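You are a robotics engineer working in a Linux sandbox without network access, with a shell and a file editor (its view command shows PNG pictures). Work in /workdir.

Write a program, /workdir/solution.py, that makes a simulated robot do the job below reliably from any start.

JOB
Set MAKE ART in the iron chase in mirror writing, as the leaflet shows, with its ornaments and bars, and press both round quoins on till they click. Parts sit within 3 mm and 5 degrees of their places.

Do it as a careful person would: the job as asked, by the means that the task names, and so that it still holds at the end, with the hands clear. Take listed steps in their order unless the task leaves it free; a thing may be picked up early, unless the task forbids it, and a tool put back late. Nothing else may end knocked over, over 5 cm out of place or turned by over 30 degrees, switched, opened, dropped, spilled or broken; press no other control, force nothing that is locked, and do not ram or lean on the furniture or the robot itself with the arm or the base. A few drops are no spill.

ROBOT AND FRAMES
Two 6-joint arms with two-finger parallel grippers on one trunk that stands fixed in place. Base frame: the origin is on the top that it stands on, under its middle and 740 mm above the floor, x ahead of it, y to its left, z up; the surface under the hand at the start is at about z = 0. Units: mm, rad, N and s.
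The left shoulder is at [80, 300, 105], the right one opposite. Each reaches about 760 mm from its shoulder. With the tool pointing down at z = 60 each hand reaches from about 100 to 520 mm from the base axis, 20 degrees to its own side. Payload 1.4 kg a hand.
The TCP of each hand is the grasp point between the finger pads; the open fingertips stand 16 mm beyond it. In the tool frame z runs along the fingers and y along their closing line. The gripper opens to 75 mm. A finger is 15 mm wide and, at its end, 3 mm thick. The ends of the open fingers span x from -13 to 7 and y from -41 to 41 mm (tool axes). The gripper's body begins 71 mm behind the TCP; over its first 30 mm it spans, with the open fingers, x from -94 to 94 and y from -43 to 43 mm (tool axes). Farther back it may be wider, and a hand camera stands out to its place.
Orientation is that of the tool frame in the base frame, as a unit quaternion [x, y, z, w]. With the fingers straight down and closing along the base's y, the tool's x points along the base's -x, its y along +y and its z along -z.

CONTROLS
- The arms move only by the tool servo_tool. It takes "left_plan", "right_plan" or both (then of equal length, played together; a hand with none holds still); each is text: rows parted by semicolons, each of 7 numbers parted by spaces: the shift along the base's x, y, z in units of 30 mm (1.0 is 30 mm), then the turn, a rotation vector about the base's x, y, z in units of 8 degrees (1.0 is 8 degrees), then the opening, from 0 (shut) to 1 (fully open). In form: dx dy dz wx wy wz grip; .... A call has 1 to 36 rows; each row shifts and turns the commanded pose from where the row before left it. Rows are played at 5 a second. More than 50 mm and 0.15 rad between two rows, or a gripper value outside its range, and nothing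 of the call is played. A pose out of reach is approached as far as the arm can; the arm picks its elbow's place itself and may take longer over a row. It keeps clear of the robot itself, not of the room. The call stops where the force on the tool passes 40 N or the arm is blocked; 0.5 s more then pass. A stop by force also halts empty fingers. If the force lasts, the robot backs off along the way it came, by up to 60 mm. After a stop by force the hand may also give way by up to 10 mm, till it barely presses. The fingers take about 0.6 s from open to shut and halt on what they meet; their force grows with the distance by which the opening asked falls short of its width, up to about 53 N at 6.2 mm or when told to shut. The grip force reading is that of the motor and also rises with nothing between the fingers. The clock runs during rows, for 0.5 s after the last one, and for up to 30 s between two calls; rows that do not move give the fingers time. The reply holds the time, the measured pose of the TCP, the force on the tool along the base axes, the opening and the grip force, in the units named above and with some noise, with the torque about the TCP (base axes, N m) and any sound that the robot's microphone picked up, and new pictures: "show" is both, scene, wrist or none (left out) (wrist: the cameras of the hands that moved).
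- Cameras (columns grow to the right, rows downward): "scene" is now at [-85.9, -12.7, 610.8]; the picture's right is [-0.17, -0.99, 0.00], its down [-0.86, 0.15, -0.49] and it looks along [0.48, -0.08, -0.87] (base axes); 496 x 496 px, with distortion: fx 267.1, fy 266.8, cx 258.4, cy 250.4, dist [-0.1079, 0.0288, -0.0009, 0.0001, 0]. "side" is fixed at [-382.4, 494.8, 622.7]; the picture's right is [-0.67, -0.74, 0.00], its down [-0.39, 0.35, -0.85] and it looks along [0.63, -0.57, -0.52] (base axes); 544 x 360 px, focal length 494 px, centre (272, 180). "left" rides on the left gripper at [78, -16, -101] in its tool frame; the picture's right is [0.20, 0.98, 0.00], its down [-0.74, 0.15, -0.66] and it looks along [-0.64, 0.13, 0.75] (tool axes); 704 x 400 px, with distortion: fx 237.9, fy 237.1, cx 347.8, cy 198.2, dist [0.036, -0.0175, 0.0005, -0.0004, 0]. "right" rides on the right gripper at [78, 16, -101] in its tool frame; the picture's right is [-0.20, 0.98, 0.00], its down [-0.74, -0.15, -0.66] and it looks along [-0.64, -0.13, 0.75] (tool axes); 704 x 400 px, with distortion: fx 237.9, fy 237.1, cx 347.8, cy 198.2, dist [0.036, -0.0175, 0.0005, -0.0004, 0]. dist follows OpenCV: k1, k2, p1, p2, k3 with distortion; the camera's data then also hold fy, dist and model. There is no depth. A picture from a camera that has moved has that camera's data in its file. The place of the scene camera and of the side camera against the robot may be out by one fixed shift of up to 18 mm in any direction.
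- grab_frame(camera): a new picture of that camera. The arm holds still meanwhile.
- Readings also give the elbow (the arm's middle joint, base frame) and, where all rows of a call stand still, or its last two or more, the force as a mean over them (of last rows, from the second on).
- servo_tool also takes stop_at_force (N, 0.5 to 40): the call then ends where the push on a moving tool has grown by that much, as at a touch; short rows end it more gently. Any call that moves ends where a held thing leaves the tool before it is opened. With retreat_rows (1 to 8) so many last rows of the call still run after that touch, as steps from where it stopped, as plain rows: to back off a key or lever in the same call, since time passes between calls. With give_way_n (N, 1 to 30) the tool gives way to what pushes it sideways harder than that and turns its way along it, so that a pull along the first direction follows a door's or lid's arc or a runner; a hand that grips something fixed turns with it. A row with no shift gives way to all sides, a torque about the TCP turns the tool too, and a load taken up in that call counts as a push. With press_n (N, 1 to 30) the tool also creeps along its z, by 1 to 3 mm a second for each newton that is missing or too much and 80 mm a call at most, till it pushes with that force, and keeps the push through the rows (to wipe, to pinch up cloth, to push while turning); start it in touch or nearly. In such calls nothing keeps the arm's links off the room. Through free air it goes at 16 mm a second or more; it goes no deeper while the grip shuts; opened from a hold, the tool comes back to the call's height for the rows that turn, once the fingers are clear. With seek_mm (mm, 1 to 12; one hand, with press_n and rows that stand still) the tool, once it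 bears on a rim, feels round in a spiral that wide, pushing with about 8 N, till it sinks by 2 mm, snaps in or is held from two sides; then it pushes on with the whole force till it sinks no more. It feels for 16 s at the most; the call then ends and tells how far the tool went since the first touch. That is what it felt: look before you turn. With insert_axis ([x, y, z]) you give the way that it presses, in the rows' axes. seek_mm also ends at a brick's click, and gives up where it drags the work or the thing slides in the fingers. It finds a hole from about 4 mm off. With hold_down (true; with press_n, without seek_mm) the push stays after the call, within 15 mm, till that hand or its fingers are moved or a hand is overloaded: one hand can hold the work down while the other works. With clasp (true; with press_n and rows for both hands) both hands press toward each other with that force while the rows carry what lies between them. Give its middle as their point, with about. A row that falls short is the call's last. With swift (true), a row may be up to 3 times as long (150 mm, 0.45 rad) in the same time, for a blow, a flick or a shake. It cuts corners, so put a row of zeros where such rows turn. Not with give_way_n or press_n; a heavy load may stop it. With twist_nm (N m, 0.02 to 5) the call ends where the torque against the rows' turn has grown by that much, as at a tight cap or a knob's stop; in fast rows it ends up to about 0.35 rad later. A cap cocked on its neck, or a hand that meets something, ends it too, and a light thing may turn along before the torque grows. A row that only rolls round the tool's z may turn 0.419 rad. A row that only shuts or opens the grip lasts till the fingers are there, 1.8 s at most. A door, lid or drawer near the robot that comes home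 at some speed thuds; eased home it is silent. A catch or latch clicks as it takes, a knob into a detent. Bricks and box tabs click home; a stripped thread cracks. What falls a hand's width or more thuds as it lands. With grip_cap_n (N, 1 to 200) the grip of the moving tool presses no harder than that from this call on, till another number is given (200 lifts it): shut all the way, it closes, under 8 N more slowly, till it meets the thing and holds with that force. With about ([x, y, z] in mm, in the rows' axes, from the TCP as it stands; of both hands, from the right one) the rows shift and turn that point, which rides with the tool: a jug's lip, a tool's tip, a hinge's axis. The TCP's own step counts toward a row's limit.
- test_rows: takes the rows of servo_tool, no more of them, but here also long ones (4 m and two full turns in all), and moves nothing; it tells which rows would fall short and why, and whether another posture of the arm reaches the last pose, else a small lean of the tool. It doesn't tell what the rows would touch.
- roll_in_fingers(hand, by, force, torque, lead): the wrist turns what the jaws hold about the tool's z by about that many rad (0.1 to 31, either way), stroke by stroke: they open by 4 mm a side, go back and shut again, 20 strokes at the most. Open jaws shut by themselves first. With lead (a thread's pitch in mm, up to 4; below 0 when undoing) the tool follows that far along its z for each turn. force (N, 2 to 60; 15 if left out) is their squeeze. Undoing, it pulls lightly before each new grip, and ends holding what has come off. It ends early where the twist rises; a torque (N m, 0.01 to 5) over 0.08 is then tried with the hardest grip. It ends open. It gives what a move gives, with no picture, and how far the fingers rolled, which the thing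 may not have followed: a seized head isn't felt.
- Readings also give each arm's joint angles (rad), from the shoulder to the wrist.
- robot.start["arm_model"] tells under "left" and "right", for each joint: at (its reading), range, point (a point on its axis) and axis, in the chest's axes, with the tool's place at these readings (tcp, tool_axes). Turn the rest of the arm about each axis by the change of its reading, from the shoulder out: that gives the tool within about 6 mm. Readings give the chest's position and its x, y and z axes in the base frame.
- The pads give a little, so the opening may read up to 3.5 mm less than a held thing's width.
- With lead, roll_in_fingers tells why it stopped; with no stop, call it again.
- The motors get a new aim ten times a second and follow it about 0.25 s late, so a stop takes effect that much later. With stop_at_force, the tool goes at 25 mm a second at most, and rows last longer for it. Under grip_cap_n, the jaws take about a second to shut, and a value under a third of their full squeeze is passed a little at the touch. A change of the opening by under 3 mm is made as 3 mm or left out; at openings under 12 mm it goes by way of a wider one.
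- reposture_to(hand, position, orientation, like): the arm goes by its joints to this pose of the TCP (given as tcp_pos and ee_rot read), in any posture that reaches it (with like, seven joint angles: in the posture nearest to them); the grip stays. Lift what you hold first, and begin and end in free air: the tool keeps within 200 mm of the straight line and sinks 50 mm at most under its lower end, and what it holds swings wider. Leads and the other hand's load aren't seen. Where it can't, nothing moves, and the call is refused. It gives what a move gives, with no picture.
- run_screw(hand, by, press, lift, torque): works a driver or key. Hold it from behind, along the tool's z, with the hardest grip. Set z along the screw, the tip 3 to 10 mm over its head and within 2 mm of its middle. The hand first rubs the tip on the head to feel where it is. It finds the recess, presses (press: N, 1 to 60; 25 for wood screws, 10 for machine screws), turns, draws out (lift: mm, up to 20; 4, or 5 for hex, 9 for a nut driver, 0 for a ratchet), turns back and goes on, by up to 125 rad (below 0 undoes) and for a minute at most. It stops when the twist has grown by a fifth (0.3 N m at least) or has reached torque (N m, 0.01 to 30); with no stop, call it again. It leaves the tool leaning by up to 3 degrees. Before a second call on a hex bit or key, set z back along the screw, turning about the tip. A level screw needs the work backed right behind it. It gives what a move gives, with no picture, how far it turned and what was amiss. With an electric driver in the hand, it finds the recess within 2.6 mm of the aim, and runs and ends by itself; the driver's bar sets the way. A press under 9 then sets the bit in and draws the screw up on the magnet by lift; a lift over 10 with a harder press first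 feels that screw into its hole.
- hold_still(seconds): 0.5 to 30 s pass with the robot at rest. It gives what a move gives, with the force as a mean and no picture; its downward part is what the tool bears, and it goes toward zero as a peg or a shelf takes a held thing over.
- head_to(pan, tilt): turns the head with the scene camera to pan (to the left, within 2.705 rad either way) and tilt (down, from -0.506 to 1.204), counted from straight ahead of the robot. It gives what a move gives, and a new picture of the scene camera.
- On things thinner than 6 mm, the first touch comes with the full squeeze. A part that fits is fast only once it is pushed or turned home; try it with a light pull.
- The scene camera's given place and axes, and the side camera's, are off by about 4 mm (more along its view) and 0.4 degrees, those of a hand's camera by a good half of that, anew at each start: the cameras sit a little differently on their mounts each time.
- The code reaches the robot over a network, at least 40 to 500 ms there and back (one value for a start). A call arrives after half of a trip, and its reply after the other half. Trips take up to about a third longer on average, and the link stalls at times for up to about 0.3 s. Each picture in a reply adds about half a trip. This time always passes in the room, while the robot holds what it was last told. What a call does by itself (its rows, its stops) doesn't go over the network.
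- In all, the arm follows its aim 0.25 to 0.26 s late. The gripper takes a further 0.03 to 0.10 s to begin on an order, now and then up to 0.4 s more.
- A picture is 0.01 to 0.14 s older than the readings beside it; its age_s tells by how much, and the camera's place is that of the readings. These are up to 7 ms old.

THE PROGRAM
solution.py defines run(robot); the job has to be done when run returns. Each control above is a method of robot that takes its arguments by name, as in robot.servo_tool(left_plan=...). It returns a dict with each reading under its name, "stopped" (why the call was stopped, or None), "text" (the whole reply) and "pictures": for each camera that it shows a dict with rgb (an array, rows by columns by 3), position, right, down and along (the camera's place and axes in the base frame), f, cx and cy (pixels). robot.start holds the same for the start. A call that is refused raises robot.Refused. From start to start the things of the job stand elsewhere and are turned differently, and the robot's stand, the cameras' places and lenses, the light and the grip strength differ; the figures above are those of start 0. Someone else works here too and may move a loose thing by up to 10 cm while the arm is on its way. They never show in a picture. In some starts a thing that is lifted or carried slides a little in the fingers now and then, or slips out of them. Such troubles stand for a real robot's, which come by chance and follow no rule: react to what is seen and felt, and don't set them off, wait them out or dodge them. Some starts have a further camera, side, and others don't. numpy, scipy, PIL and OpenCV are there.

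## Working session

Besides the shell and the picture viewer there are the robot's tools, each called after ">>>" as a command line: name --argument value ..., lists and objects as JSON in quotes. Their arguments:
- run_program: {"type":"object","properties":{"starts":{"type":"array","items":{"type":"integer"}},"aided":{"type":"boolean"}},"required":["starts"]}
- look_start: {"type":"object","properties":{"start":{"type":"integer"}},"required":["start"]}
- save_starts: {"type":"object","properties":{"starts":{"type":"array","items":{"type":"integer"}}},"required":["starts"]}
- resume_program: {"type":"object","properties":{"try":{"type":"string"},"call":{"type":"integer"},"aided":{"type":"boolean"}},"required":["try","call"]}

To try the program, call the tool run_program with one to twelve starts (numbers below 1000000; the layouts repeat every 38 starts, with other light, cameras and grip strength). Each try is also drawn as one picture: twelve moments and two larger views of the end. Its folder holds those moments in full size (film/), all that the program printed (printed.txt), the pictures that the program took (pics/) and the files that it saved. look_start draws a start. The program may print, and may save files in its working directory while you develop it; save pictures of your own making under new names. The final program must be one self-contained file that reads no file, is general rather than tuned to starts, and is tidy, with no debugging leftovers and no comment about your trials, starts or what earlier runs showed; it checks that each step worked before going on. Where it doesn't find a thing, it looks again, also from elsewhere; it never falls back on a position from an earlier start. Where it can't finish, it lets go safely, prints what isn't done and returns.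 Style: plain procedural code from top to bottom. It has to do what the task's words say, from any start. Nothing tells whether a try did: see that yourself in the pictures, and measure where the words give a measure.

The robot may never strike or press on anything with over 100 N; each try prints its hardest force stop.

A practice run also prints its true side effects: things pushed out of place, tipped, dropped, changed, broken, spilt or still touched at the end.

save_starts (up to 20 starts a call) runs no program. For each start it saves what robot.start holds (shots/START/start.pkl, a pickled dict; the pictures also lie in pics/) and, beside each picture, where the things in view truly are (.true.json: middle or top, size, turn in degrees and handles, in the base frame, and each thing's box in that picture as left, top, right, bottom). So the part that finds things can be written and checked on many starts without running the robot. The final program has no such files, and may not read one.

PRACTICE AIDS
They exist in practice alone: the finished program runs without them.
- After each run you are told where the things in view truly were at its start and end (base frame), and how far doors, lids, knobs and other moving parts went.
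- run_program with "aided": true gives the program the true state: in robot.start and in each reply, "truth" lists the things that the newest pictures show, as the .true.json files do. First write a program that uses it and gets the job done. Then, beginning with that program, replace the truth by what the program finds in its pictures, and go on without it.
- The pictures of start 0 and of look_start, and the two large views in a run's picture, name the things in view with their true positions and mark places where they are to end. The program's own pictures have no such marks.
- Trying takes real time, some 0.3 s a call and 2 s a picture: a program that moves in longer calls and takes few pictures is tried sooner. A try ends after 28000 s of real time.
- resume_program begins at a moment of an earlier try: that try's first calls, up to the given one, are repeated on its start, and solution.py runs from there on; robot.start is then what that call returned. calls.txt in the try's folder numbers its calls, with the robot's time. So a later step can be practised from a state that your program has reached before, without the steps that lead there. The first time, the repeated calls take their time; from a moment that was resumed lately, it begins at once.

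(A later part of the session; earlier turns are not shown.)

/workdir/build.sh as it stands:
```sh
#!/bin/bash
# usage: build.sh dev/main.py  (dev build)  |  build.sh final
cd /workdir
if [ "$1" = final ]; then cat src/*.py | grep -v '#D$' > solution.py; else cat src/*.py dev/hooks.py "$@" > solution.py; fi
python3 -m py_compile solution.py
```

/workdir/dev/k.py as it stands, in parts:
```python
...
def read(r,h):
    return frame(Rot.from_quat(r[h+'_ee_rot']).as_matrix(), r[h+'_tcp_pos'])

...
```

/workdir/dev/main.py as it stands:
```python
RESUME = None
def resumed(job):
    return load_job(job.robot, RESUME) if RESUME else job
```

```bash
cd /workdir && grep -n "SETBACK\|out of reach\|stopped in\|BARRED" runs/065_start3076/trace.txt runs/065_start3089/trace.txt runs/065_start3081/trace.txt | cut -c1-260; n=$(grep -n "PLAN diamond" runs/065_start3076/trace.txt | head -1 | cut -d: -f1); sed -n "$((n-8)),$((n+150))p" runs/065_start3076/trace.txt | grep -v "every row\|fit [A-Zlst]\|reads\|travel" | cut -c1-200 | head -90
```

```text
runs/065_start3076/trace.txt:728:[326 645s] SETBACK something lies beside the diamond
runs/065_start3076/trace.txt:761:[341 672s] BARRED 1
runs/065_start3076/trace.txt:762:[341 672s] SETBACK the fingers met something beside the diamond
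runs/065_start3076/trace.txt:767:[345 676s] TEXT servo_tool ["stopped in row 2 (right hand): the arm was blocked (arm near the robot's body); the commanded pose is now the measured one"]
runs/065_start3089/trace.txt:1492:[718 1256s] SETBACK something lies beside the long bar
runs/065_start3081/trace.txt:690:[307 579s] SETBACK lost sight of the diamond
runs/065_start3081/trace.txt:1847:[814 1472s] TEXT servo_tool ['stopped in row 10 (right hand): the held thing left the tool; the commanded pose is now the measured one']
runs/065_start3081/trace.txt:1850:[815 1472s] SETBACK the quoin slipped out of the fingers
[317 631s]   send right [ 210.91 -404.02  139.08] lag [-4. -2.  2.  6. -2.  7.] F [2.49, -0.26, 2.0] open 74.3 0.1
[318 632s]   send left [210.32 403.3  138.91] lag [ 5. 12. -7.  0. -5. -8.] F [-0.27, 0.0, -0.02] open 51.0 0.0
[320 632s] PLAN diamond left 6.52 42 51 12.05 [ 250. -250.]
[323 642s]   send left [ 169.19 -211.26   60.24] lag [ -5.  15. -15.   2.  -1. -12.] F None open 51.0 0.2
[325 644s]   send left [ 142.5  -227.16   58.88] lag [ -5.  10.  -1.   1.  -3. -14.] F [-0.69, 2.29, -0.07] open 51.0 0.1
[326 645s]   send left [ 142.46 -227.04   58.56] lag [ -5.  10.  -3.   1.  -3. -12.] F [0.32, -0.77, 0.73] open 51.0 0.0
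[326 645s]  look #66 left
[326 645s]  fit diamond share 0.91 118 d [ -7.15  -3.86   2.23  -0.44   0.83 -10.21] sd [ 0.6   0.14  0.3   5.4   5.92 12.99] at [ 132.1  -241.19    2.23] 48.55
[326 645s] SETBACK something lies beside the diamond
[327 648s]   send left [ 142.2  -227.25   58.69] lag [-4.  9.  0. -1. -4. -8.] F [-0.82, 3.31, -0.56] open 75.0 0.1
[327 648s] STATE 5 diamond
[330 658s]   send left [240.63 393.09 138.07] lag [7. 3. 9. 4. 6. 5.] F None open 75.0 0.2
[332 660s]   send left [211.14 403.69 141.05] lag [-1.  2.  8.  2. 11.  9.] F [2.17, 0.65, 1.64] open 75.0 0.1
[333 662s]   send right [ 209.14 -403.07  138.14] lag [-3.  2. -4.  4. -3.  4.] F [0.73, 0.06, -0.03] open 62.4 0.2
[335 662s] PLAN diamond right 9.9 42 62 13.97 [ 250. -250.]
[338 669s]   send right [ 135.07 -237.57   58.29] lag [ 13.  16.   3.  -3. -12.   4.] F [0.25, -0.13, 1.51] open 62.4 0.0
[339 670s]   send right [ 135.07 -237.57   58.29] lag [ 11.  14.   3.  -3. -11.   4.] F [0.24, -0.29, 0.89] open 62.4 0.0
[339 670s]  look #67 right
[339 670s]  fit diamond share 0.97 86 d [-0.15  4.7  -1.67 -0.26 -0.    9.35] sd [ 0.17  0.25  1.22  6.17  6.06 10.55] at [ 128.47 -238.19    1.71] 49.09
[339 670s]  fit quoin share 0.79 55 d [ 1.64  0.38 -1.08  0.47 -1.32  0.02] sd [  1.48   0.28   1.21   5.96   5.78 133.37] at [ 229.18 -401.46    1.18] 120.12
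[339 670s]  fit quoin share 0.91 64 d [-1.5   0.02 -3.68 -0.3  -0.21 -0.08] sd [  1.77   0.24   1.44   5.88   5.73 133.37] at [ 231.07 -403.99   -1.42] 120.11
[339 670s] bore 0.017961979
[339 670s]  fit quoin share 0.69 49 d [-1.59 -0.54 -0.92  0.    0.81 -0.02] sd [  2.     0.28   1.18   5.93   5.66 133.37] at [ 340.81 -405.37    1.36] -39.12
[339 670s]  fit quoin share 0.9 64 d [ 1.21 -0.19 -2.64  0.23  0.19 -0.09] sd [  2.64   0.29   1.55   5.9    5.67 133.37] at [ 343.21 -406.86   -0.36] -39.12
[339 670s] bore 0.00972724
[339 670s]  settle 0 4.38 14.14 False
[340 670s] TEXT test_rows ["right hand would fall short: row 2 (row 2: the arm would meet the robot's body; short by 7.0 mm and 0.035 rad; another posture of the arm reaches the last pose)"]
[341 672s]   send right [ 134.95 -237.69   58.25] lag [ 4. -8.  9. -8.  6. -6.] F None open 62.4 0.1
[341 672s] BARRED 1
[341 672s] SETBACK the fingers met something beside the diamond
[342 674s]   send right [ 135.31 -238.07   58.13] lag [  1. -15.  10. -10.  11.  -7.] F [-0.12, -1.04, 0.66] open 75.0 0.0
[345 676s] TEXT servo_tool ["stopped in row 2 (right hand): the arm was blocked (arm near the robot's body); the commanded pose is now the measured one"]
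[345 676s]   send right [ 135.15 -238.04   57.98] lag [0. 0. 0. 0. 0. 0.] F None open 75.0 0.1
[345 676s] STATE 5 diamond
[348 684s]   send right [ 212.28 -403.4   139.26] lag [-11.  -3.   4.  -5.  11.  -0.] F [2.11, -0.35, 1.81] open 75.0 0.1
[349 686s]   send left [210.82 403.29 140.92] lag [-1.  2.  7.  0. 11.  8.] F [-0.1, -0.05, -0.08] open 56.1 0.0
[350 686s] TEXT test_rows ["left hand would fall short: row 19, 22 (row 19: the arm would meet the robot's body; short by 26.0 mm and 0.0 rad; another posture of the arm reaches the last pose)"]
[350 686s] CANNOT work at left [ 133.02 -232.93   24.25] [-1.29  0.75 -0.24 -1.05 -0.67 -0.8 ]
[351 686s] TEXT test_rows ["left hand would fall short: row 19, 22, 23 (row 19: the arm would meet the robot's body; short by 30.0 mm and 0.0 rad; another posture of the arm reaches the last pose)"]
[351 686s] CANNOT work at left [ 133.34 -230.66   24.43] [-1.32  0.64 -0.02 -1.31 -0.54 -0.7 ]
[352 695s]   send left [210.82 403.29 140.92] lag [-1.  2.  7.  0. 11.  8.] F [-0.13, -0.02, -0.03] open 51.0 0.1
[354 695s] PLAN diamond left 11.37 42 51 17.48 [ 250. -250.]
[357 705s]   send left [ 192.34 -202.26   67.81] lag [-11.   3.  18. -24.   7.   6.] F None open 51.0 0.1
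[359 707s]   send left [ 141.27 -227.79   60.18] lag [-15.   6.   7. -17.   8.  12.] F [-3.2, 6.98, -1.52] open 51.0 0.0
[360 708s]   send left [ 141.17 -227.78   60.04] lag [-11.   6.   7. -15.   7.  11.] F [-2.58, 5.64, -0.91] open 51.0 0.0
[360 708s]  look #68 left
[360 708s]  fit diamond share 0.94 102 d [  0.69  -4.1    0.11   0.39   1.44 -17.12] sd [ 0.65  0.17  0.28  5.97  6.07 19.52] at [ 132.03 -240.35    2.04] 48.11
[360 708s]  settle 0 3.69 15.38 True
[362 711s]   send left [ 140.14 -230.48   45.42] lag [ -6.   4.  25. -33.   1.   7.] F [-1.47, 3.35, 0.6] open 51.0 0.1
[362 711s]  settle 1 2.11 0.84 True
[364 713s]   send left [ 140.43 -230.96   43.62] lag [ -6.   1.  24. -32.  13.  17.] F [-2.66, 6.08, -0.55] open 51.0 0.1
[364 713s]  settle 2 1.58 -0.99 True
[364 713s]  settle 0 1.58 19.01 False
[366 716s]   send left [ 139.89 -230.64   27.3 ] lag [ -5. -23.  25. -25.  20.  15.] F [2.59, -3.94, 0.64] open 51.0 0.0
[366 716s]  settle 1 2.16 2.69 True
[368 718s]   send left [ 139.9  -230.71   27.57] lag [ -6. -23.  26. -29.  25.  21.] F [-1.63, 2.91, -1.25] open 51.0 0.1
[368 718s]  settle 2 2.12 2.96 True
[370 720s]   send left [ 141.02 -230.97   27.41] lag [ -6. -24.  27. -33.  23.  25.] F [1.72, -2.73, -0.31] open 51.0 0.0
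[370 720s]  settle 3 0.96 2.72 True
[371 722s]   send left [ 140.96 -230.94   29.05] lag [ -6. -24.  34. -39.  23.  21.] F [0.45, 0.18, -0.05] open 41.4 56.6
[373 725s]   send left [ 140.54 -230.2    66.44] lag [ -6.   1.  17. -22.  11.  15.] F [-3.22, 7.58, -1.9] open 41.4 57.1
[374 726s]   send left [ 140.54 -230.2    66.44] lag [ -6.   1.  17. -22.  11.  15.] F [-2.48, 5.82, -1.34] open 41.4 56.7
[374 726s]  look #69 left
[374 726s]  fit diamond share 0.68 57 d [ 0.79  0.03 -0.04  0.02 18.83  1.32] sd [ 1.01  0.38  0.22  6.85 16.51  9.93] at [ 131.09 -237.8    41.12] 47.69
[379 734s]   send left [ 240.44 -243.47   62.26] lag [ -6.  26. -31.  20.  18.  22.] F [-0.21, 2.4, 0.78] open 41.4 56.6
[380 735s]   send left [ 240.44 -243.47   62.2 ] lag [ -6.  23. -23.  13.  15.  16.] F [-0.32, 2.63, 0.14] open 41.4 56.2
[380 735s]  look #70 left
[380 735s]  fit diamond share 0.67 58 d [-0.45  0.12 -0.01  1.62 -0.62  0.9 ] sd [ 0.98  0.27  0.28  7.62 21.03  9.94] at [ 249.96 -251.34   36.77] 149.07
[380 735s]  settle 0 1.2 22.98 False
[382 738s]   send left [ 238.51 -241.61   38.46] lag [-3. 19. -0.  5. 13. 17.] F [0.87, -1.43, 1.82] open 41.4 56.6
[382 738s]  settle 1 2.08 -0.71 True
[384 741s]   send left [ 240.41 -245.89   29.1 ] lag [-2. 23. -4. 10.  9. 11.] F [0.16, -0.19, 1.36] open 41.4 56.8
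[386 743s]   send left [ 240.46 -246.5    29.49] lag [-1. -4.  3.  2.  2.  4.] F [0.99, -3.1, -0.53] open 41.4 56.5
[387 745s]   send left [ 240.71 -246.41   29.89] lag [-1. -5.  6. -1. -0.  4.] F [0.87, -1.58, -0.02] open 58.4 0.0
[389 748s]   send left [ 240.76 -248.05   59.57] lag [ -2. -13. -25.  32.   3.   7.] F [0.51, 0.21, -2.62] open 58.4 0.0
[389 748s] STATE 5 diamond
[392 758s]   send left [256.42 396.29 136.59] lag [ 4.  3. 10.  7.  2.  1.] F None open 58.4 0.0
[394 761s]   send left [213.89 403.08 143.21] lag [ 9.  1. 17.  2.  0. -6.] F [3.04, -0.03, 2.04] open 58.4 0.1
[395 763s]   send right [ 212.   -403.37  138.37] lag [-7. -2. -0. -2.  8.  2.] F [0.97, -0.27, 0.78] open 39.9 0.2
[397 763s] PLAN diamond right 0.0 20 40 0.43 None
[400 769s]   send right [ 249.03 -255.17   54.67] lag [ 7.  1.  8. -4. -4.  2.] F [-0.6, -0.84, 1.01] open 39.9 0.0
[401 770s]   send right [ 249.03 -255.17   54.67] lag [ 7.  1.  8. -4. -4.  2.] F [0.07, -1.04, 0.89] open 39.9 0.0
[401 770s]  look #71 right
[401 770s]  fit diamond share 1.0 139 d [  1.13  -2.65  -3.94   1.05   2.23 -52.9 ] sd [0.14 0.54 0.86 5.78 5.34 6.38] at [ 250.71 -251.81   -1.31] 146.34
[401 770s]  fit quoin share 0.87 40 d [-0.16 -1.57 -0.19 -0.16 -0.6  -1.06] sd [  1.48   0.19   1.21   5.86   5.7  133.36] at [ 345.04 -405.97    0.84] -24.59
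[401 770s] bore 0.011955023
[401 770s]  settle 0 2.72 12.98 False
[403 773s]   send right [ 249.08 -253.5    41.64] lag [  7. -11.  12.  -8.  -8. -10.] F [2.9, 0.29, 1.22] open 39.9 0.1
[403 773s]  settle 1 0.39 -0.0 True
[403 773s]  settle 0 0.39 20.0 True
```

```bash
cd /workdir && ./build.sh final && cp solution.py /tmp/solution_066.py && rm -rf /tmp/src_066 && cp -r src /tmp/src_066; wc -l solution.py; grep -n "trace\|#D\|pickle\|open(\|DEV\|truth\|Spy\|resumed" solution.py; awk 'length>120' solution.py | wc -l; grep -n "#" solution.py | cut -c1-170; python3 -m pyflakes solution.py 2>/dev/null | head; python3 - <<'E'
import ast,re
s=open('/workdir/solution.py').read(); t=ast.parse(s)
names=[n.name for n in t.body if isinstance(n,(ast.FunctionDef,ast.ClassDef))]+[x.id for n in t.body if isinstance(n,ast.Assign) for tg in n.targets for x in ast.walk(tg) if isinstance(x,ast.Name)]
print('unused',[n for n in names if len(re.findall(r'\b'+n+r'\b',s))<2])
for f in t.body:
    if isinstance(f,ast.FunctionDef):
        st={x.id for x in ast.walk(f) if isinstance(x,ast.Name) and isinstance(x.ctx,ast.Store)}|{a.arg for a in f.args.args}
        ld={x.id for x in ast.walk(f) if isinstance(x,ast.Name) and isinstance(x.ctx,ast.Load)}
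        u=st-ld-{'_'}
        if u: print(f.name,u)
E
```

```text
2389 solution.py
0
15:# ---------------------------------------------------------------- the form, as the leaflet shows it
24:LENGTHWISE = {'long bar': 0, 'side bar': 1}   # the chase's axis along which a bar lies
42:# Kind, x, y and turn of each place in the chase, in the leaflet's order.
51:# ---------------------------------------------------------------- the robot
59:# How far a joint's command has to lead it, backward and forward, and how much more for each mm of reach.
62:BACKLASH = np.array([.003, .0015, 0, 0, 0, 0])         # how far a link trails its motor
63:STIFFNESS = np.array([80, 80, 80, 10, 10, 10]) * 1e3   # N mm for each rad that a joint is held off its command
65:TIP, WRIST_AT = np.array([0., 0., 18.]), np.array([-44, 0, -166.3])   # in the tool's frame
67:# Outline of a finger as its camera sees it: tool x, distance from its gripping face, tool z.
81:# ---------------------------------------------------------------- geometry
205:# ---------------------------------------------------------------- fitting a thing's edges to a picture
442:# ---------------------------------------------------------------- room for the hand
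587:# ---------------------------------------------------------------- moving an arm
657:        if cut_short:   # the robot's command stays where the arm got to
903:# ---------------------------------------------------------------- looking, and learning the arms' errors from it
904:# job.belief holds the offsets of both arms' joints, the error of the scene camera's pose, and x, y and turn of
905:# the chase; job.doubt is its covariance. Each look at the chase improves both.
1140:# ---------------------------------------------------------------- finding the chase, the leaflet and the parts
1143:LEAFLET = frame(rot([np.radians(58), 0, 0]))   # the sheet's plane, from the middle of its lower edge
1374:        # A glyph that is read from above outweighs the guess that a block has toppled there.
1471:# ---------------------------------------------------------------- choosing grips
1473:HOVER = 34.   # how far over a grip or a place the hand stops to look
1474:TIP_HEIGHT = {'long bar': 3.5, 'side bar': 3.5, 'quoin': 8.}   # of the fingertips over a part's underside; blocks: 7
1476:LEANS = (0, 8, 16, 24, 32, 40, -10, -20, -30, -38)   # the hand's tilt, in degrees
1736:# ---------------------------------------------------------------- picking, placing and pushing
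1866:        if down and (part.kind in GLYPHS or held_off(job, arm, drop)[2] < 6):   # a bar can swivel onto a pin
1982:# ---------------------------------------------------------------- locking the form
1984:# Where a quoin is aimed, try by try: toward its bar and along it.
1987:ENTRY = PIN_TOP - FLOOR   # how high over its seat a quoin meets the pin
2047:        if held_off(job, arm, seems)[2] < ENTRY + 2:   # else it rests on the bar, which a harder push would roll over
2092:# ---------------------------------------------------------------- a part that has fallen onto something
2203:# ---------------------------------------------------------------- the job
2247:        job.unsure = True   # a part that was left short of its place may be in the way
unused ['run']
```

```bash
cd /workdir && cat dev/meas.py; grep -v '#D$' src/70_find.py | sed -n 1,340p
```

```text
import numpy as np, itertools, sys
P={'m':[(68.5,48.8,0)],'a':[(31.5,48.8,0),(51.5,-7.2,0)],'k':[(-2,48.8,0)],'e':[(-32.5,48.8,0)],'d':[(78.5,-7.2,0)],'r':[(18.5,-7.2,0)],'t':[(-12.5,-7.2,0)],'tree':[(-37.5,-7.2,0)],'l':[(20.5,20.8,0),(20.5,-35.2,0)],'s':[(-54.5,14.8,90)],'q':[(-75.5,14.2,0),(20.5,-56.8,0)]}
ORDER='m a k e d a r t tree l l s q q'.split()
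for row in open(sys.argv[1]):
    if not row.strip(): continue
    name,rest=row.split(':'); v=np.array(rest.replace(';',' ').split(),float).reshape(15,3)
    c=v[0]; a=np.radians(c[2]); R=np.array([[np.cos(a),np.sin(a)],[-np.sin(a),np.cos(a)]])
    wd=wa=0; used=set()
    for k,p in zip(ORDER,v[1:]):
        l=R@(p[:2]-c[:2]); d,i=min((np.hypot(*(l-t[:2])),i) for i,t in enumerate(np.array(P[k])))
        assert (k,i) not in used; used.add((k,i))
        per=180 if k in 'd l s'.split() else 360
        an=0 if k=='q' else abs((p[2]-c[2]-P[k][i][2]+per/2)%per-per/2)
        wd=max(wd,d); wa=max(wa,an)
    print(name,'worst %.1f mm %.0f deg'%(wd,wa))
# ---------------------------------------------------------------- finding the chase, the leaflet and the parts

GROUND = np.stack(np.meshgrid(np.arange(-200., 801, 10), np.arange(-850., 851, 10), 0., indexing='ij'), -1)[:, :, 0]
LEAFLET = frame(rot([np.radians(58), 0, 0]))   # the sheet's plane, from the middle of its lower edge
TOUCH = np.ones((3, 3), np.uint8)


def sort_colours(view):
    """Sorts a picture's pixels by their colour against the table's, the bluest of its large bright areas."""
    logs = np.log(cv2.GaussianBlur(view.rgb, (0, 0), .8) + 10)
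    some = logs[::4, ::4][view.free[::4, ::4] > 0]
    some = some[some[:, 1] > np.percentile(some[:, 1], 90) - .6]
    order = np.argsort(some[:, 2] - some[:, 0])
    logs -= np.median(some[order[int(.82 * len(order)):int(.96 * len(order))]], 0)
    light, warm, red = logs[..., 0], logs[..., 0] - logs[..., 2], logs[..., 0] - logs[..., 1]
    colours = {'table': (abs(warm) < .11) & (abs(red) < .1) & (light > -.8),
               'iron': (abs(warm - .23) < .12) & (abs(red - .13) < .07) & (light > -.8) & (light < .1),
               'paper': (abs(warm - .25) < .17) & ((red > .11) | (view.rgb[..., 0] > 240)) & (light > .05),
               'block': (warm > .5) & (red > .35 * warm) & (red < .51 * warm),
               'long bar': (warm > .65) & (red > .52 * warm) & (red < .68 * warm),
               'side bar': warm < -.35,
               'quoin': (warm > .8) & (red > .15 * warm) & (red < .34 * warm),
               'diamond': (warm > .7) & (red > .68 * warm),
               'tree': red < .3 * warm - .2,
               'relief': np.exp(light - np.maximum(0, red - .35)),
               'seen': np.ones_like(light)}
    view.colours = {name: (mask * view.free).astype(np.float32) for name, mask in colours.items()}


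def colour_at(view, points, *names):
    """How much of these colours the view shows at points of the base frame, given as rows and columns."""
    if not hasattr(view, 'colours'):
        sort_colours(view)
    uv = pixels(view, apply(inv(view.pose), points))
    return [sample(view.colours[name], uv) for name in names]


def search_flat(score, low, high):
    """The x, y and turn within a range that score best. score takes a stack of poses."""
    random = np.random.default_rng(1)
    tries, spread = random.uniform(low, high, (12000, 3)), np.array([20, 20, .12])
    for _ in range(8):
        poses = np.tile(np.eye(4), (len(tries), 1, 1))
        poses[:, :3, :3], poses[:, :2, 3] = Rotation.from_euler('z', tries[:, 2:]).as_matrix(), tries[:, :2]
        scores = np.concatenate([score(some) for some in np.array_split(poses, len(poses) // 1000)])
        best = tries[np.argsort(-scores)[:25]]
        tries, spread = np.vstack([best, np.repeat(best, 40, 0) + random.normal(size=(1000, 3)) * spread]), .65 * spread
    return best[0], scores.max()


def shown_share(views, poses, points, name):
    """For each pose, the share of its points that the views show in a colour."""
    placed = np.einsum('pij,nj->pni', poses[:, :3, :3], points) + poses[:, None, :3, 3]
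    return np.mean([colour_at(view, placed, name)[0].mean(1) for view in views], 0)


def find_chase(job, views):
    """Finds the chase in the scene camera's pictures, up to a half turn. Tells whether it did."""
    rim = outline(corners(OUTER[0] - 7, OUTER[1] - 7, WALL_TOP), 20)[:, :3]
    around = outline(corners(OUTER[0] + 14, OUTER[1] + 14, 4), 22)[:, :3]
    middle = outline(corners(45, 35, FLOOR), 40)[:, :3]
    place, score = search_flat(
        lambda poses: shown_share(views, poses, rim, 'iron') + shown_share(views, poses, around, 'table')
        - shown_share(views, poses, np.vstack([rim, middle]), 'table'), (50, -500, 0), (600, 500, np.pi))
    place[2] = job.belief[CHASE][2] + wrap(place[2] - job.belief[CHASE][2], np.pi)
    job.belief[CHASE], job.chase = place, flat(*place)
    job.doubt[CHASE], job.doubt[:, CHASE] = 0, 0
    job.doubt[CHASE, CHASE] = np.diag(FIRST_DOUBT[CHASE] ** 2)
    return score > .9 and any([see_chase(job, view) for view in views])


def pin_signs(view, chase):
    """How much more the view shows pins where this pose of the chase has them than where a half turn has."""
    signs = []
    for pose in (chase, chase @ flat(0, 0, np.pi)):
        for (x, y), along in zip(PINS, ((0, 1, 0), (1, 0, 0))):
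            points = np.array([[(x, y, z) + step * np.array(along) for z in (6, 9, 12, 15, 17)]
                               for step in np.arange(-14, 15, 2)])
            shade, seen = colour_at(view, apply(pose, points), 'relief', 'seen')
            shade = np.log(shade + .05)
            bump = np.abs(shade[4:-4] - (shade[:-8] + shade[8:]) / 2).mean(1)
            signs.append(bump[1:-1].max() if seen.min() > .99 else np.nan)
    return np.nansum(np.subtract(signs[:2], signs[2:]))


def find_leaflet(job, views):
    """Finds the leaflet, and notes it, the wall behind it and the strip with the tins as things in the way."""
    def sheet(x, y, step):
        return apply(LEAFLET, outline(corners(x, y, 0), step)[:, :3] + (0, 156, 0))

    edge, within, around = sheet(205, 151, 30), sheet(120, 70, 40), sheet(218, 164, 30)
    before = line((-200, -14, 0), (200, -14, 0), 25)[:, :3]
    place, score = search_flat(
        lambda poses: shown_share(views, poses, np.vstack([edge, within]), 'paper')
        - shown_share(views, poses, around, 'paper') - shown_share(views, poses, edge, 'table')
        + .4 * shown_share(views, poses, before, 'table'),
        (200, -600, -2.7), (800, 600, -.45))
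    if score < .55:
        return False
    pose = flat(*place)
    job.furniture = [box(pose @ LEAFLET, (-218, -10, -200), (218, 320, 6)),
                     box(pose, (-2000, 205, 0), (2000, 900, 900))]
    job.tins = [box(pose, (-2000, 50, 0), (2000, 185, 58))]
    return True


def block_templates():
    """Each block's face at each turn, on a grid of 1.5 mm: kinds and turns, the face, and its bare wood."""
    grid = np.stack(np.meshgrid(*[np.arange(-19, 20) * 1.5] * 2, indexing='ij'), -1)
    names, faces, woods = [], [], []
    for kind, glyph in SOFT_GLYPHS.items():
        for yaw in np.arange(48) * np.pi / 24:
            local = grid @ rot([0, 0, yaw])[:2, :2]
            names.append((kind, yaw))
            faces.append((np.abs(local) < np.array(SIZE[kind][:2]) / 2 - .3).all(-1).ravel())
            woods.append(1 - sample(glyph, (local + 30) * 5).ravel())
    return names, np.array(faces, np.float32), np.array(woods, np.float32)


TEMPLATES = block_templates()


def read_block(view, near):
    """The kind, pose and merit of the block that fits best about a point of its underside."""
    names, faces, woods = TEMPLATES
    grid = np.stack(np.meshgrid(*[np.arange(-33, 34) * 1.5] * 2, 22., indexing='ij'), -1)[:, :, 0] + near
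    relief, table, seen, red, green = [
        np.lib.stride_tricks.sliding_window_view(image, (39, 39)).reshape(29 * 29, -1)
        for image in colour_at(view, grid, 'relief', 'table', 'seen', 'diamond', 'tree')]
    weights = faces / faces.sum(1, keepdims=True)
    pattern = woods - (weights * woods).sum(1, keepdims=True)
    pattern /= np.sqrt((weights * pattern ** 2).sum(1, keepdims=True))
    spread = np.sqrt(np.maximum(relief ** 2 @ weights.T - (relief @ weights.T) ** 2, .01))
    merit = relief @ (weights * pattern).T / spread - (table + 3 * (1 - seen)) @ weights.T
    for kind, colour in (('diamond', red), ('tree', green)):
        wanted = np.array([name[0] == kind for name in names])
        shown = np.minimum(colour @ weights.T / .08, 1)
        merit -= .3 * np.abs(shown - wanted)
    at, which = np.unravel_index(merit.argmax(), merit.shape)
    x, y = near[:2] + 1.5 * (np.array(divmod(at, 29)) - 14)
    return names[which][0], flat(x, y, names[which][1], near[2]), merit.max()


def ground_under(view):
    """A grid of 3 mm on the table round a hand's camera, and how aslant the camera sees each of its points."""
    grid = np.stack(np.meshgrid(*[np.arange(-110, 111) * 3.] * 2, 0., indexing='ij'), -1)[:, :, 0]
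    return grid + (*view.pose[:2, 3], 0), np.linalg.norm(grid, axis=2) / view.pose[2, 3]


def sightings(view):
    """The kind, rough pose and merit of each quoin, bar and upright block that a hand's camera shows well."""
    grid, slant = ground_under(view)
    steep = slant < 1.6
    wood = cv2.GaussianBlur(colour_at(view, grid + (0, 0, 16), 'block')[0], (0, 0), 4)
    peaks = (wood > .15) & (wood == cv2.dilate(wood, np.ones((9, 9)))) & steep & (cv2.blur(wood, (41, 41)) < .45)
    found = [read_block(view, near) for near in grid[peaks]]
    for kind in ('long bar', 'side bar', 'quoin'):
        mask = (colour_at(view, grid + (0, 0, .65 * SIZE[kind][2]), kind)[0] > .5).astype(np.uint8)
        count, labels = cv2.connectedComponents(cv2.morphologyEx(mask, cv2.MORPH_CLOSE, TOUCH))
        for blob in (labels == k for k in range(1, count) if steep[labels == k].mean() > .5):
            points, flank = grid[blob], SIZE[kind][2] * slant[blob].mean()
            _, sizes, axes = np.linalg.svd(points[:, :2] - points[:, :2].mean(0), full_matrices=False)
            length, width = np.resize(sizes, 2) * np.sqrt(12 / len(points))
            if -17 < length - SIZE[kind][0] < max(17, 8 + flank) and 8 < width < max(36, 22 + flank):
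                found.append((kind, flat(*points[:, :2].mean(0), np.arctan2(*axes[0, ::-1])), .8))
    return sorted((sighting for sighting in found if sighting[2] > .67), key=lambda sighting: -sighting[2])


def new_part(kind, pose):
    """seat is its pose in the chase once it lies there, and place the number of its place in the form."""
    return Record(kind=kind, pose=pose, seat=None, place=None, held=False, relayed=False, flipped=False,
                  done=False, astray=False, merit=0., pushes=[])


def loose_parts(job, kind=None):
    return [part for part in job.parts if part.seat is None and not part.held and kind in (None, part.kind)]


def note_ground(job, view):
    job.bare |= colour_at(view, GROUND, 'table')[0] > .9


def table_top(job):
    """Which points of the ground lie on the table."""
    bare = cv2.morphologyEx(job.bare.astype(np.uint8), cv2.MORPH_OPEN, np.ones((5, 5), np.uint8))
    return cv2.fillConvexPoly(np.zeros_like(bare), cv2.convexHull(cv2.findNonZero(bare)), 1) > 0


def likeliest_lie(job, view, kind, near):
    """The block or quoin, whichever way up, that best explains a patch of colour about a point; or None.
    That can only be told from well above."""
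    slant, best, found = (.95, 0., None) if kind == 'quoin' else (1.2, 1.08, None)
    if np.linalg.norm(view.pose[:2, 3] - near[:2]) > slant * view.pose[2, 3]:
        return None
    middle, level = np.array([0, 0, SIZE[kind][2] / 2]), level_at(job, view.arm, near)
    colour, third = ('quoin', (0, 0, 0)) if kind == 'quoin' else ('block', (0, np.pi / 2, 0))
    rims = part_balls(kind, np.eye(4))[::2, :3] - middle
    for turn in ((np.pi, 0, 0), (np.pi / 2, 0, 0), third):
        lie = grounded(kind, rot(turn), (0, 0, level))
        inner, outer = [apply(lie, middle + rims * (1 + by / np.array(SIZE[kind]))) for by in (-5, 7)]
        place, score = search_flat(
            lambda poses: shown_share([view], poses, inner, colour) - .6 * shown_share([view], poses, outer, colour),
            (*near[:2] - 22, 0), (*near[:2] + 22, 2 * np.pi))
        for yaw in np.arange(12 if kind == 'quoin' and abs(lie[2, 2]) < .7 else 1) * np.pi / 6:
            part = new_part(kind, flat(*place) @ flat(0, 0, yaw) @ lie)
            share = see_loose(job, view, part, 3.)
            if share and share + score / 2 > best:
                best, found = share + score / 2, part
    return found


def note_toppled(job, view, kind):
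    """Adds a block that a hand's camera shows on its side or upside down: a small patch of wood in full view."""
    grid, slant = ground_under(view)
    grid = grid + (0, 0, 12)
    known = [part_box(part.kind, pose_of(job, part)) for part in job.parts if not part.held] + job.furniture
    unknown = (distances(grid, known) > 4) & ~hidden(view.pose[:3, 3], grid.reshape(-1, 3), known).reshape(slant.shape)
    wood, seen = colour_at(view, grid, 'block', 'seen')
    patch = cv2.GaussianBlur(wood * unknown, (0, 0), 4)
    peaks = (patch > .25) & (patch == cv2.dilate(patch, np.ones((13, 13)))) & (slant < 1.3)
    for near in grid[peaks & (cv2.blur(patch, (41, 41)) < .23) & (cv2.blur(seen, (19, 19)) > .93)][:4]:
        part = likeliest_lie(job, view, kind, near)
        if part is not None and distances(middle_of(kind, part.pose), known) > 5:
            return job.parts.append(part)


def note_parts(job, view, without=None):
    """Adds the loose parts that a hand's camera shows to those that are known. Those of a kind that has been lost
    may lie any way up."""
    note_ground(job, view)
    for kind, pose, merit in sightings(view):
        known = job.parts
        twins = [part for part in known
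                 if not part.held and np.linalg.norm(middle_of(part.kind, pose_of(job, part))[:2] - pose[:2, 3]) < 22]
        # A glyph that is read from above outweighs the guess that a block has toppled there.
        rivals = [part for part in twins if not (toppled(part) and {kind, part.kind} <= set(GLYPHS))]
        settled = any(part is without or part.seat is not None or toppled(part)
                      or part.merit >= merit and part.kind != kind for part in rivals)
        unlikely = in_chase(job, pose[:3, 3]) and kind not in job.lost_kinds.intersection(lacking(job))
        in_hand = view.arm.load is not None and view.arm.load.kind == kind
        if settled or unlikely or in_hand or hidden(view.pose[:3, 3], pose[None, :3, 3], job.furniture)[0]:
            continue
        job.parts = [other for other in known if not any(other is twin for twin in twins)]
        if kind == 'quoin' and kind in job.lost_kinds:
            seen = likeliest_lie(job, view, kind, pose[:3, 3])
        else:
            guesses = [new_part(kind, pose @ flat(0, 0, turn)) for turn in ((0, np.pi) if kind in GLYPHS else (0,))]
            seen = next((guess for guess in guesses if see_loose(job, view, guess, 4.)), None)
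        if seen is None:
            job.parts = known
            continue
        part = next((rival for rival in rivals if rival.kind == kind), seen)
        turn = min(turns_of(kind), key=lambda turn: abs(yaw_of(inv(part.pose) @ seen.pose @ turn)))
        part.pose, part.merit = seen.pose @ turn, max(merit, part.merit)
        job.parts.append(part)
    for kind in job.lost_kinds.intersection(lacking(job), GLYPHS):
        note_toppled(job, view, kind)


def scene_views(job, pans):
    return [scene_view(job, job.robot.head_to(pan=float(pan), tilt=1.1)) for pan in pans]


def survey(job, found):
    """Takes pictures with the scene camera, in more and more directions, till found(job, views) holds."""
    pan = job.robot.start['head pan, tilt'][0]
    for pans in ((pan,), (pan + .35, pan - .35), (.7, 0, -.7)):
        views = scene_views(job, pans)
        if found(job, views):
            return views
    raise GiveUp('the scene camera does not show the chase or the leaflet')


def find_chase_again(job):
    for arm in job.arms.values():
        park(job, arm)
    survey(job, find_chase)
    job.chase_lost = False


def calibrate(job, hand):
    """Looks at the chase from several sides, which shows the offsets of the arm's joints. Gives the good views."""
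    sights = []
    for x, y, height, turn in ((0, 0, 150, 0), (0, 0, 90, 1.1), (0, 0, 90, -1.1), (-60, 0, 70, 0), (0, 60, 120, .5),
                               (0, -60, 70, -.5), (40, 0, 130, 0), (-40, 40, 160, -.8), (-40, -40, 160, .8)):
        view = look_at(job, use(job, hand), job.chase[:3, 3] + (x, y, 0), height=height, turn=turn)
        if view is not None and see_chase(job, view):
            sights.append((view, job.chase))
        elif view is not None:
            find_chase_again(job)
        if len(sights) == 5:
            break
    return sights


def lacking(job):
    """The kinds of which fewer parts are known than the form needs."""
    kinds = [place[0] for place in PLACES]
    return [kind for kind in SIZE if sum(part.kind == kind for part in job.parts) < kinds.count(kind)]


def search_table(job, turn):
    """Looks for the parts that are lacking: first where the scene camera shows colour, then where it shows nothing.
    turn is the side from which the hands look."""
    for arm in job.arms.values():
        park(job, arm)
    job.bare[:] = False
    interest = np.ones(job.bare.shape, np.float32)
    for view in scene_views(job, (.7, -.7, 0)):
        note_ground(job, view)
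        coloured = sum(colour_at(view, GROUND + (0, 0, 12), 'block', 'long bar', 'side bar', 'quoin'))
        behind = hidden(view.pose[:3, 3], GROUND.reshape(-1, 3), job.furniture).reshape(coloured.shape)
        interest = np.maximum(interest, 300 * coloured * ~behind * (cv2.blur(coloured, (11, 11)) < .4))
    nearness = {hand: np.linalg.norm(GROUND[..., :2] - BASE[hand][:2], axis=2) for hand in HANDS}
    interest *= table_top(job) & (np.minimum(*nearness.values()) < 680) & (GROUND[..., 0] > -50)
    for _ in range(40):
        interest[job.bare & (interest <= 1) | (distances(GROUND + (0, 0, 8), obstacles(job)) < 16)] = 0
        dense = cv2.GaussianBlur(interest, (0, 0), 3.5)
        if not lacking(job) or dense.max() < .12:
            return
        cell = np.unravel_index(np.argmax(dense * (1 + 3 * (nearness[job.hand] < 420))), dense.shape)
        point = GROUND[cell]
        for hand in sorted(HANDS, key=lambda hand: nearness[hand][cell] - 60 * (hand == job.hand)):
            if look_pose(job, job.arms[hand], point, turn=turn) is not None:
                view = look_at(job, use(job, hand), point, turn=turn)
                if view is not None:
                    note_parts(job, view)
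                    break
        interest[np.linalg.norm(GROUND - point, axis=2) < 50] = 0
```

```bash
cd /workdir; cmp solution.py /tmp/solution_066.py && echo same; wc -l solution.py; cat dev/meas.py
```

```text
same
2389 solution.py
import numpy as np, itertools, sys
P={'m':[(68.5,48.8,0)],'a':[(31.5,48.8,0),(51.5,-7.2,0)],'k':[(-2,48.8,0)],'e':[(-32.5,48.8,0)],'d':[(78.5,-7.2,0)],'r':[(18.5,-7.2,0)],'t':[(-12.5,-7.2,0)],'tree':[(-37.5,-7.2,0)],'l':[(20.5,20.8,0),(20.5,-35.2,0)],'s':[(-54.5,14.8,90)],'q':[(-75.5,14.2,0),(20.5,-56.8,0)]}
ORDER='m a k e d a r t tree l l s q q'.split()
for row in open(sys.argv[1]):
    if not row.strip(): continue
    name,rest=row.split(':'); v=np.array(rest.replace(';',' ').split(),float).reshape(15,3)
    c=v[0]; a=np.radians(c[2]); R=np.array([[np.cos(a),np.sin(a)],[-np.sin(a),np.cos(a)]])
    wd=wa=0; used=set()
    for k,p in zip(ORDER,v[1:]):
        l=R@(p[:2]-c[:2]); d,i=min((np.hypot(*(l-t[:2])),i) for i,t in enumerate(np.array(P[k])))
        assert (k,i) not in used; used.add((k,i))
        per=180 if k in 'd l s'.split() else 360
        an=0 if k=='q' else abs((p[2]-c[2]-P[k][i][2]+per/2)%per-per/2)
        wd=max(wd,d); wa=max(wa,an)
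    print(name,'worst %.1f mm %.0f deg'%(wd,wa))
```

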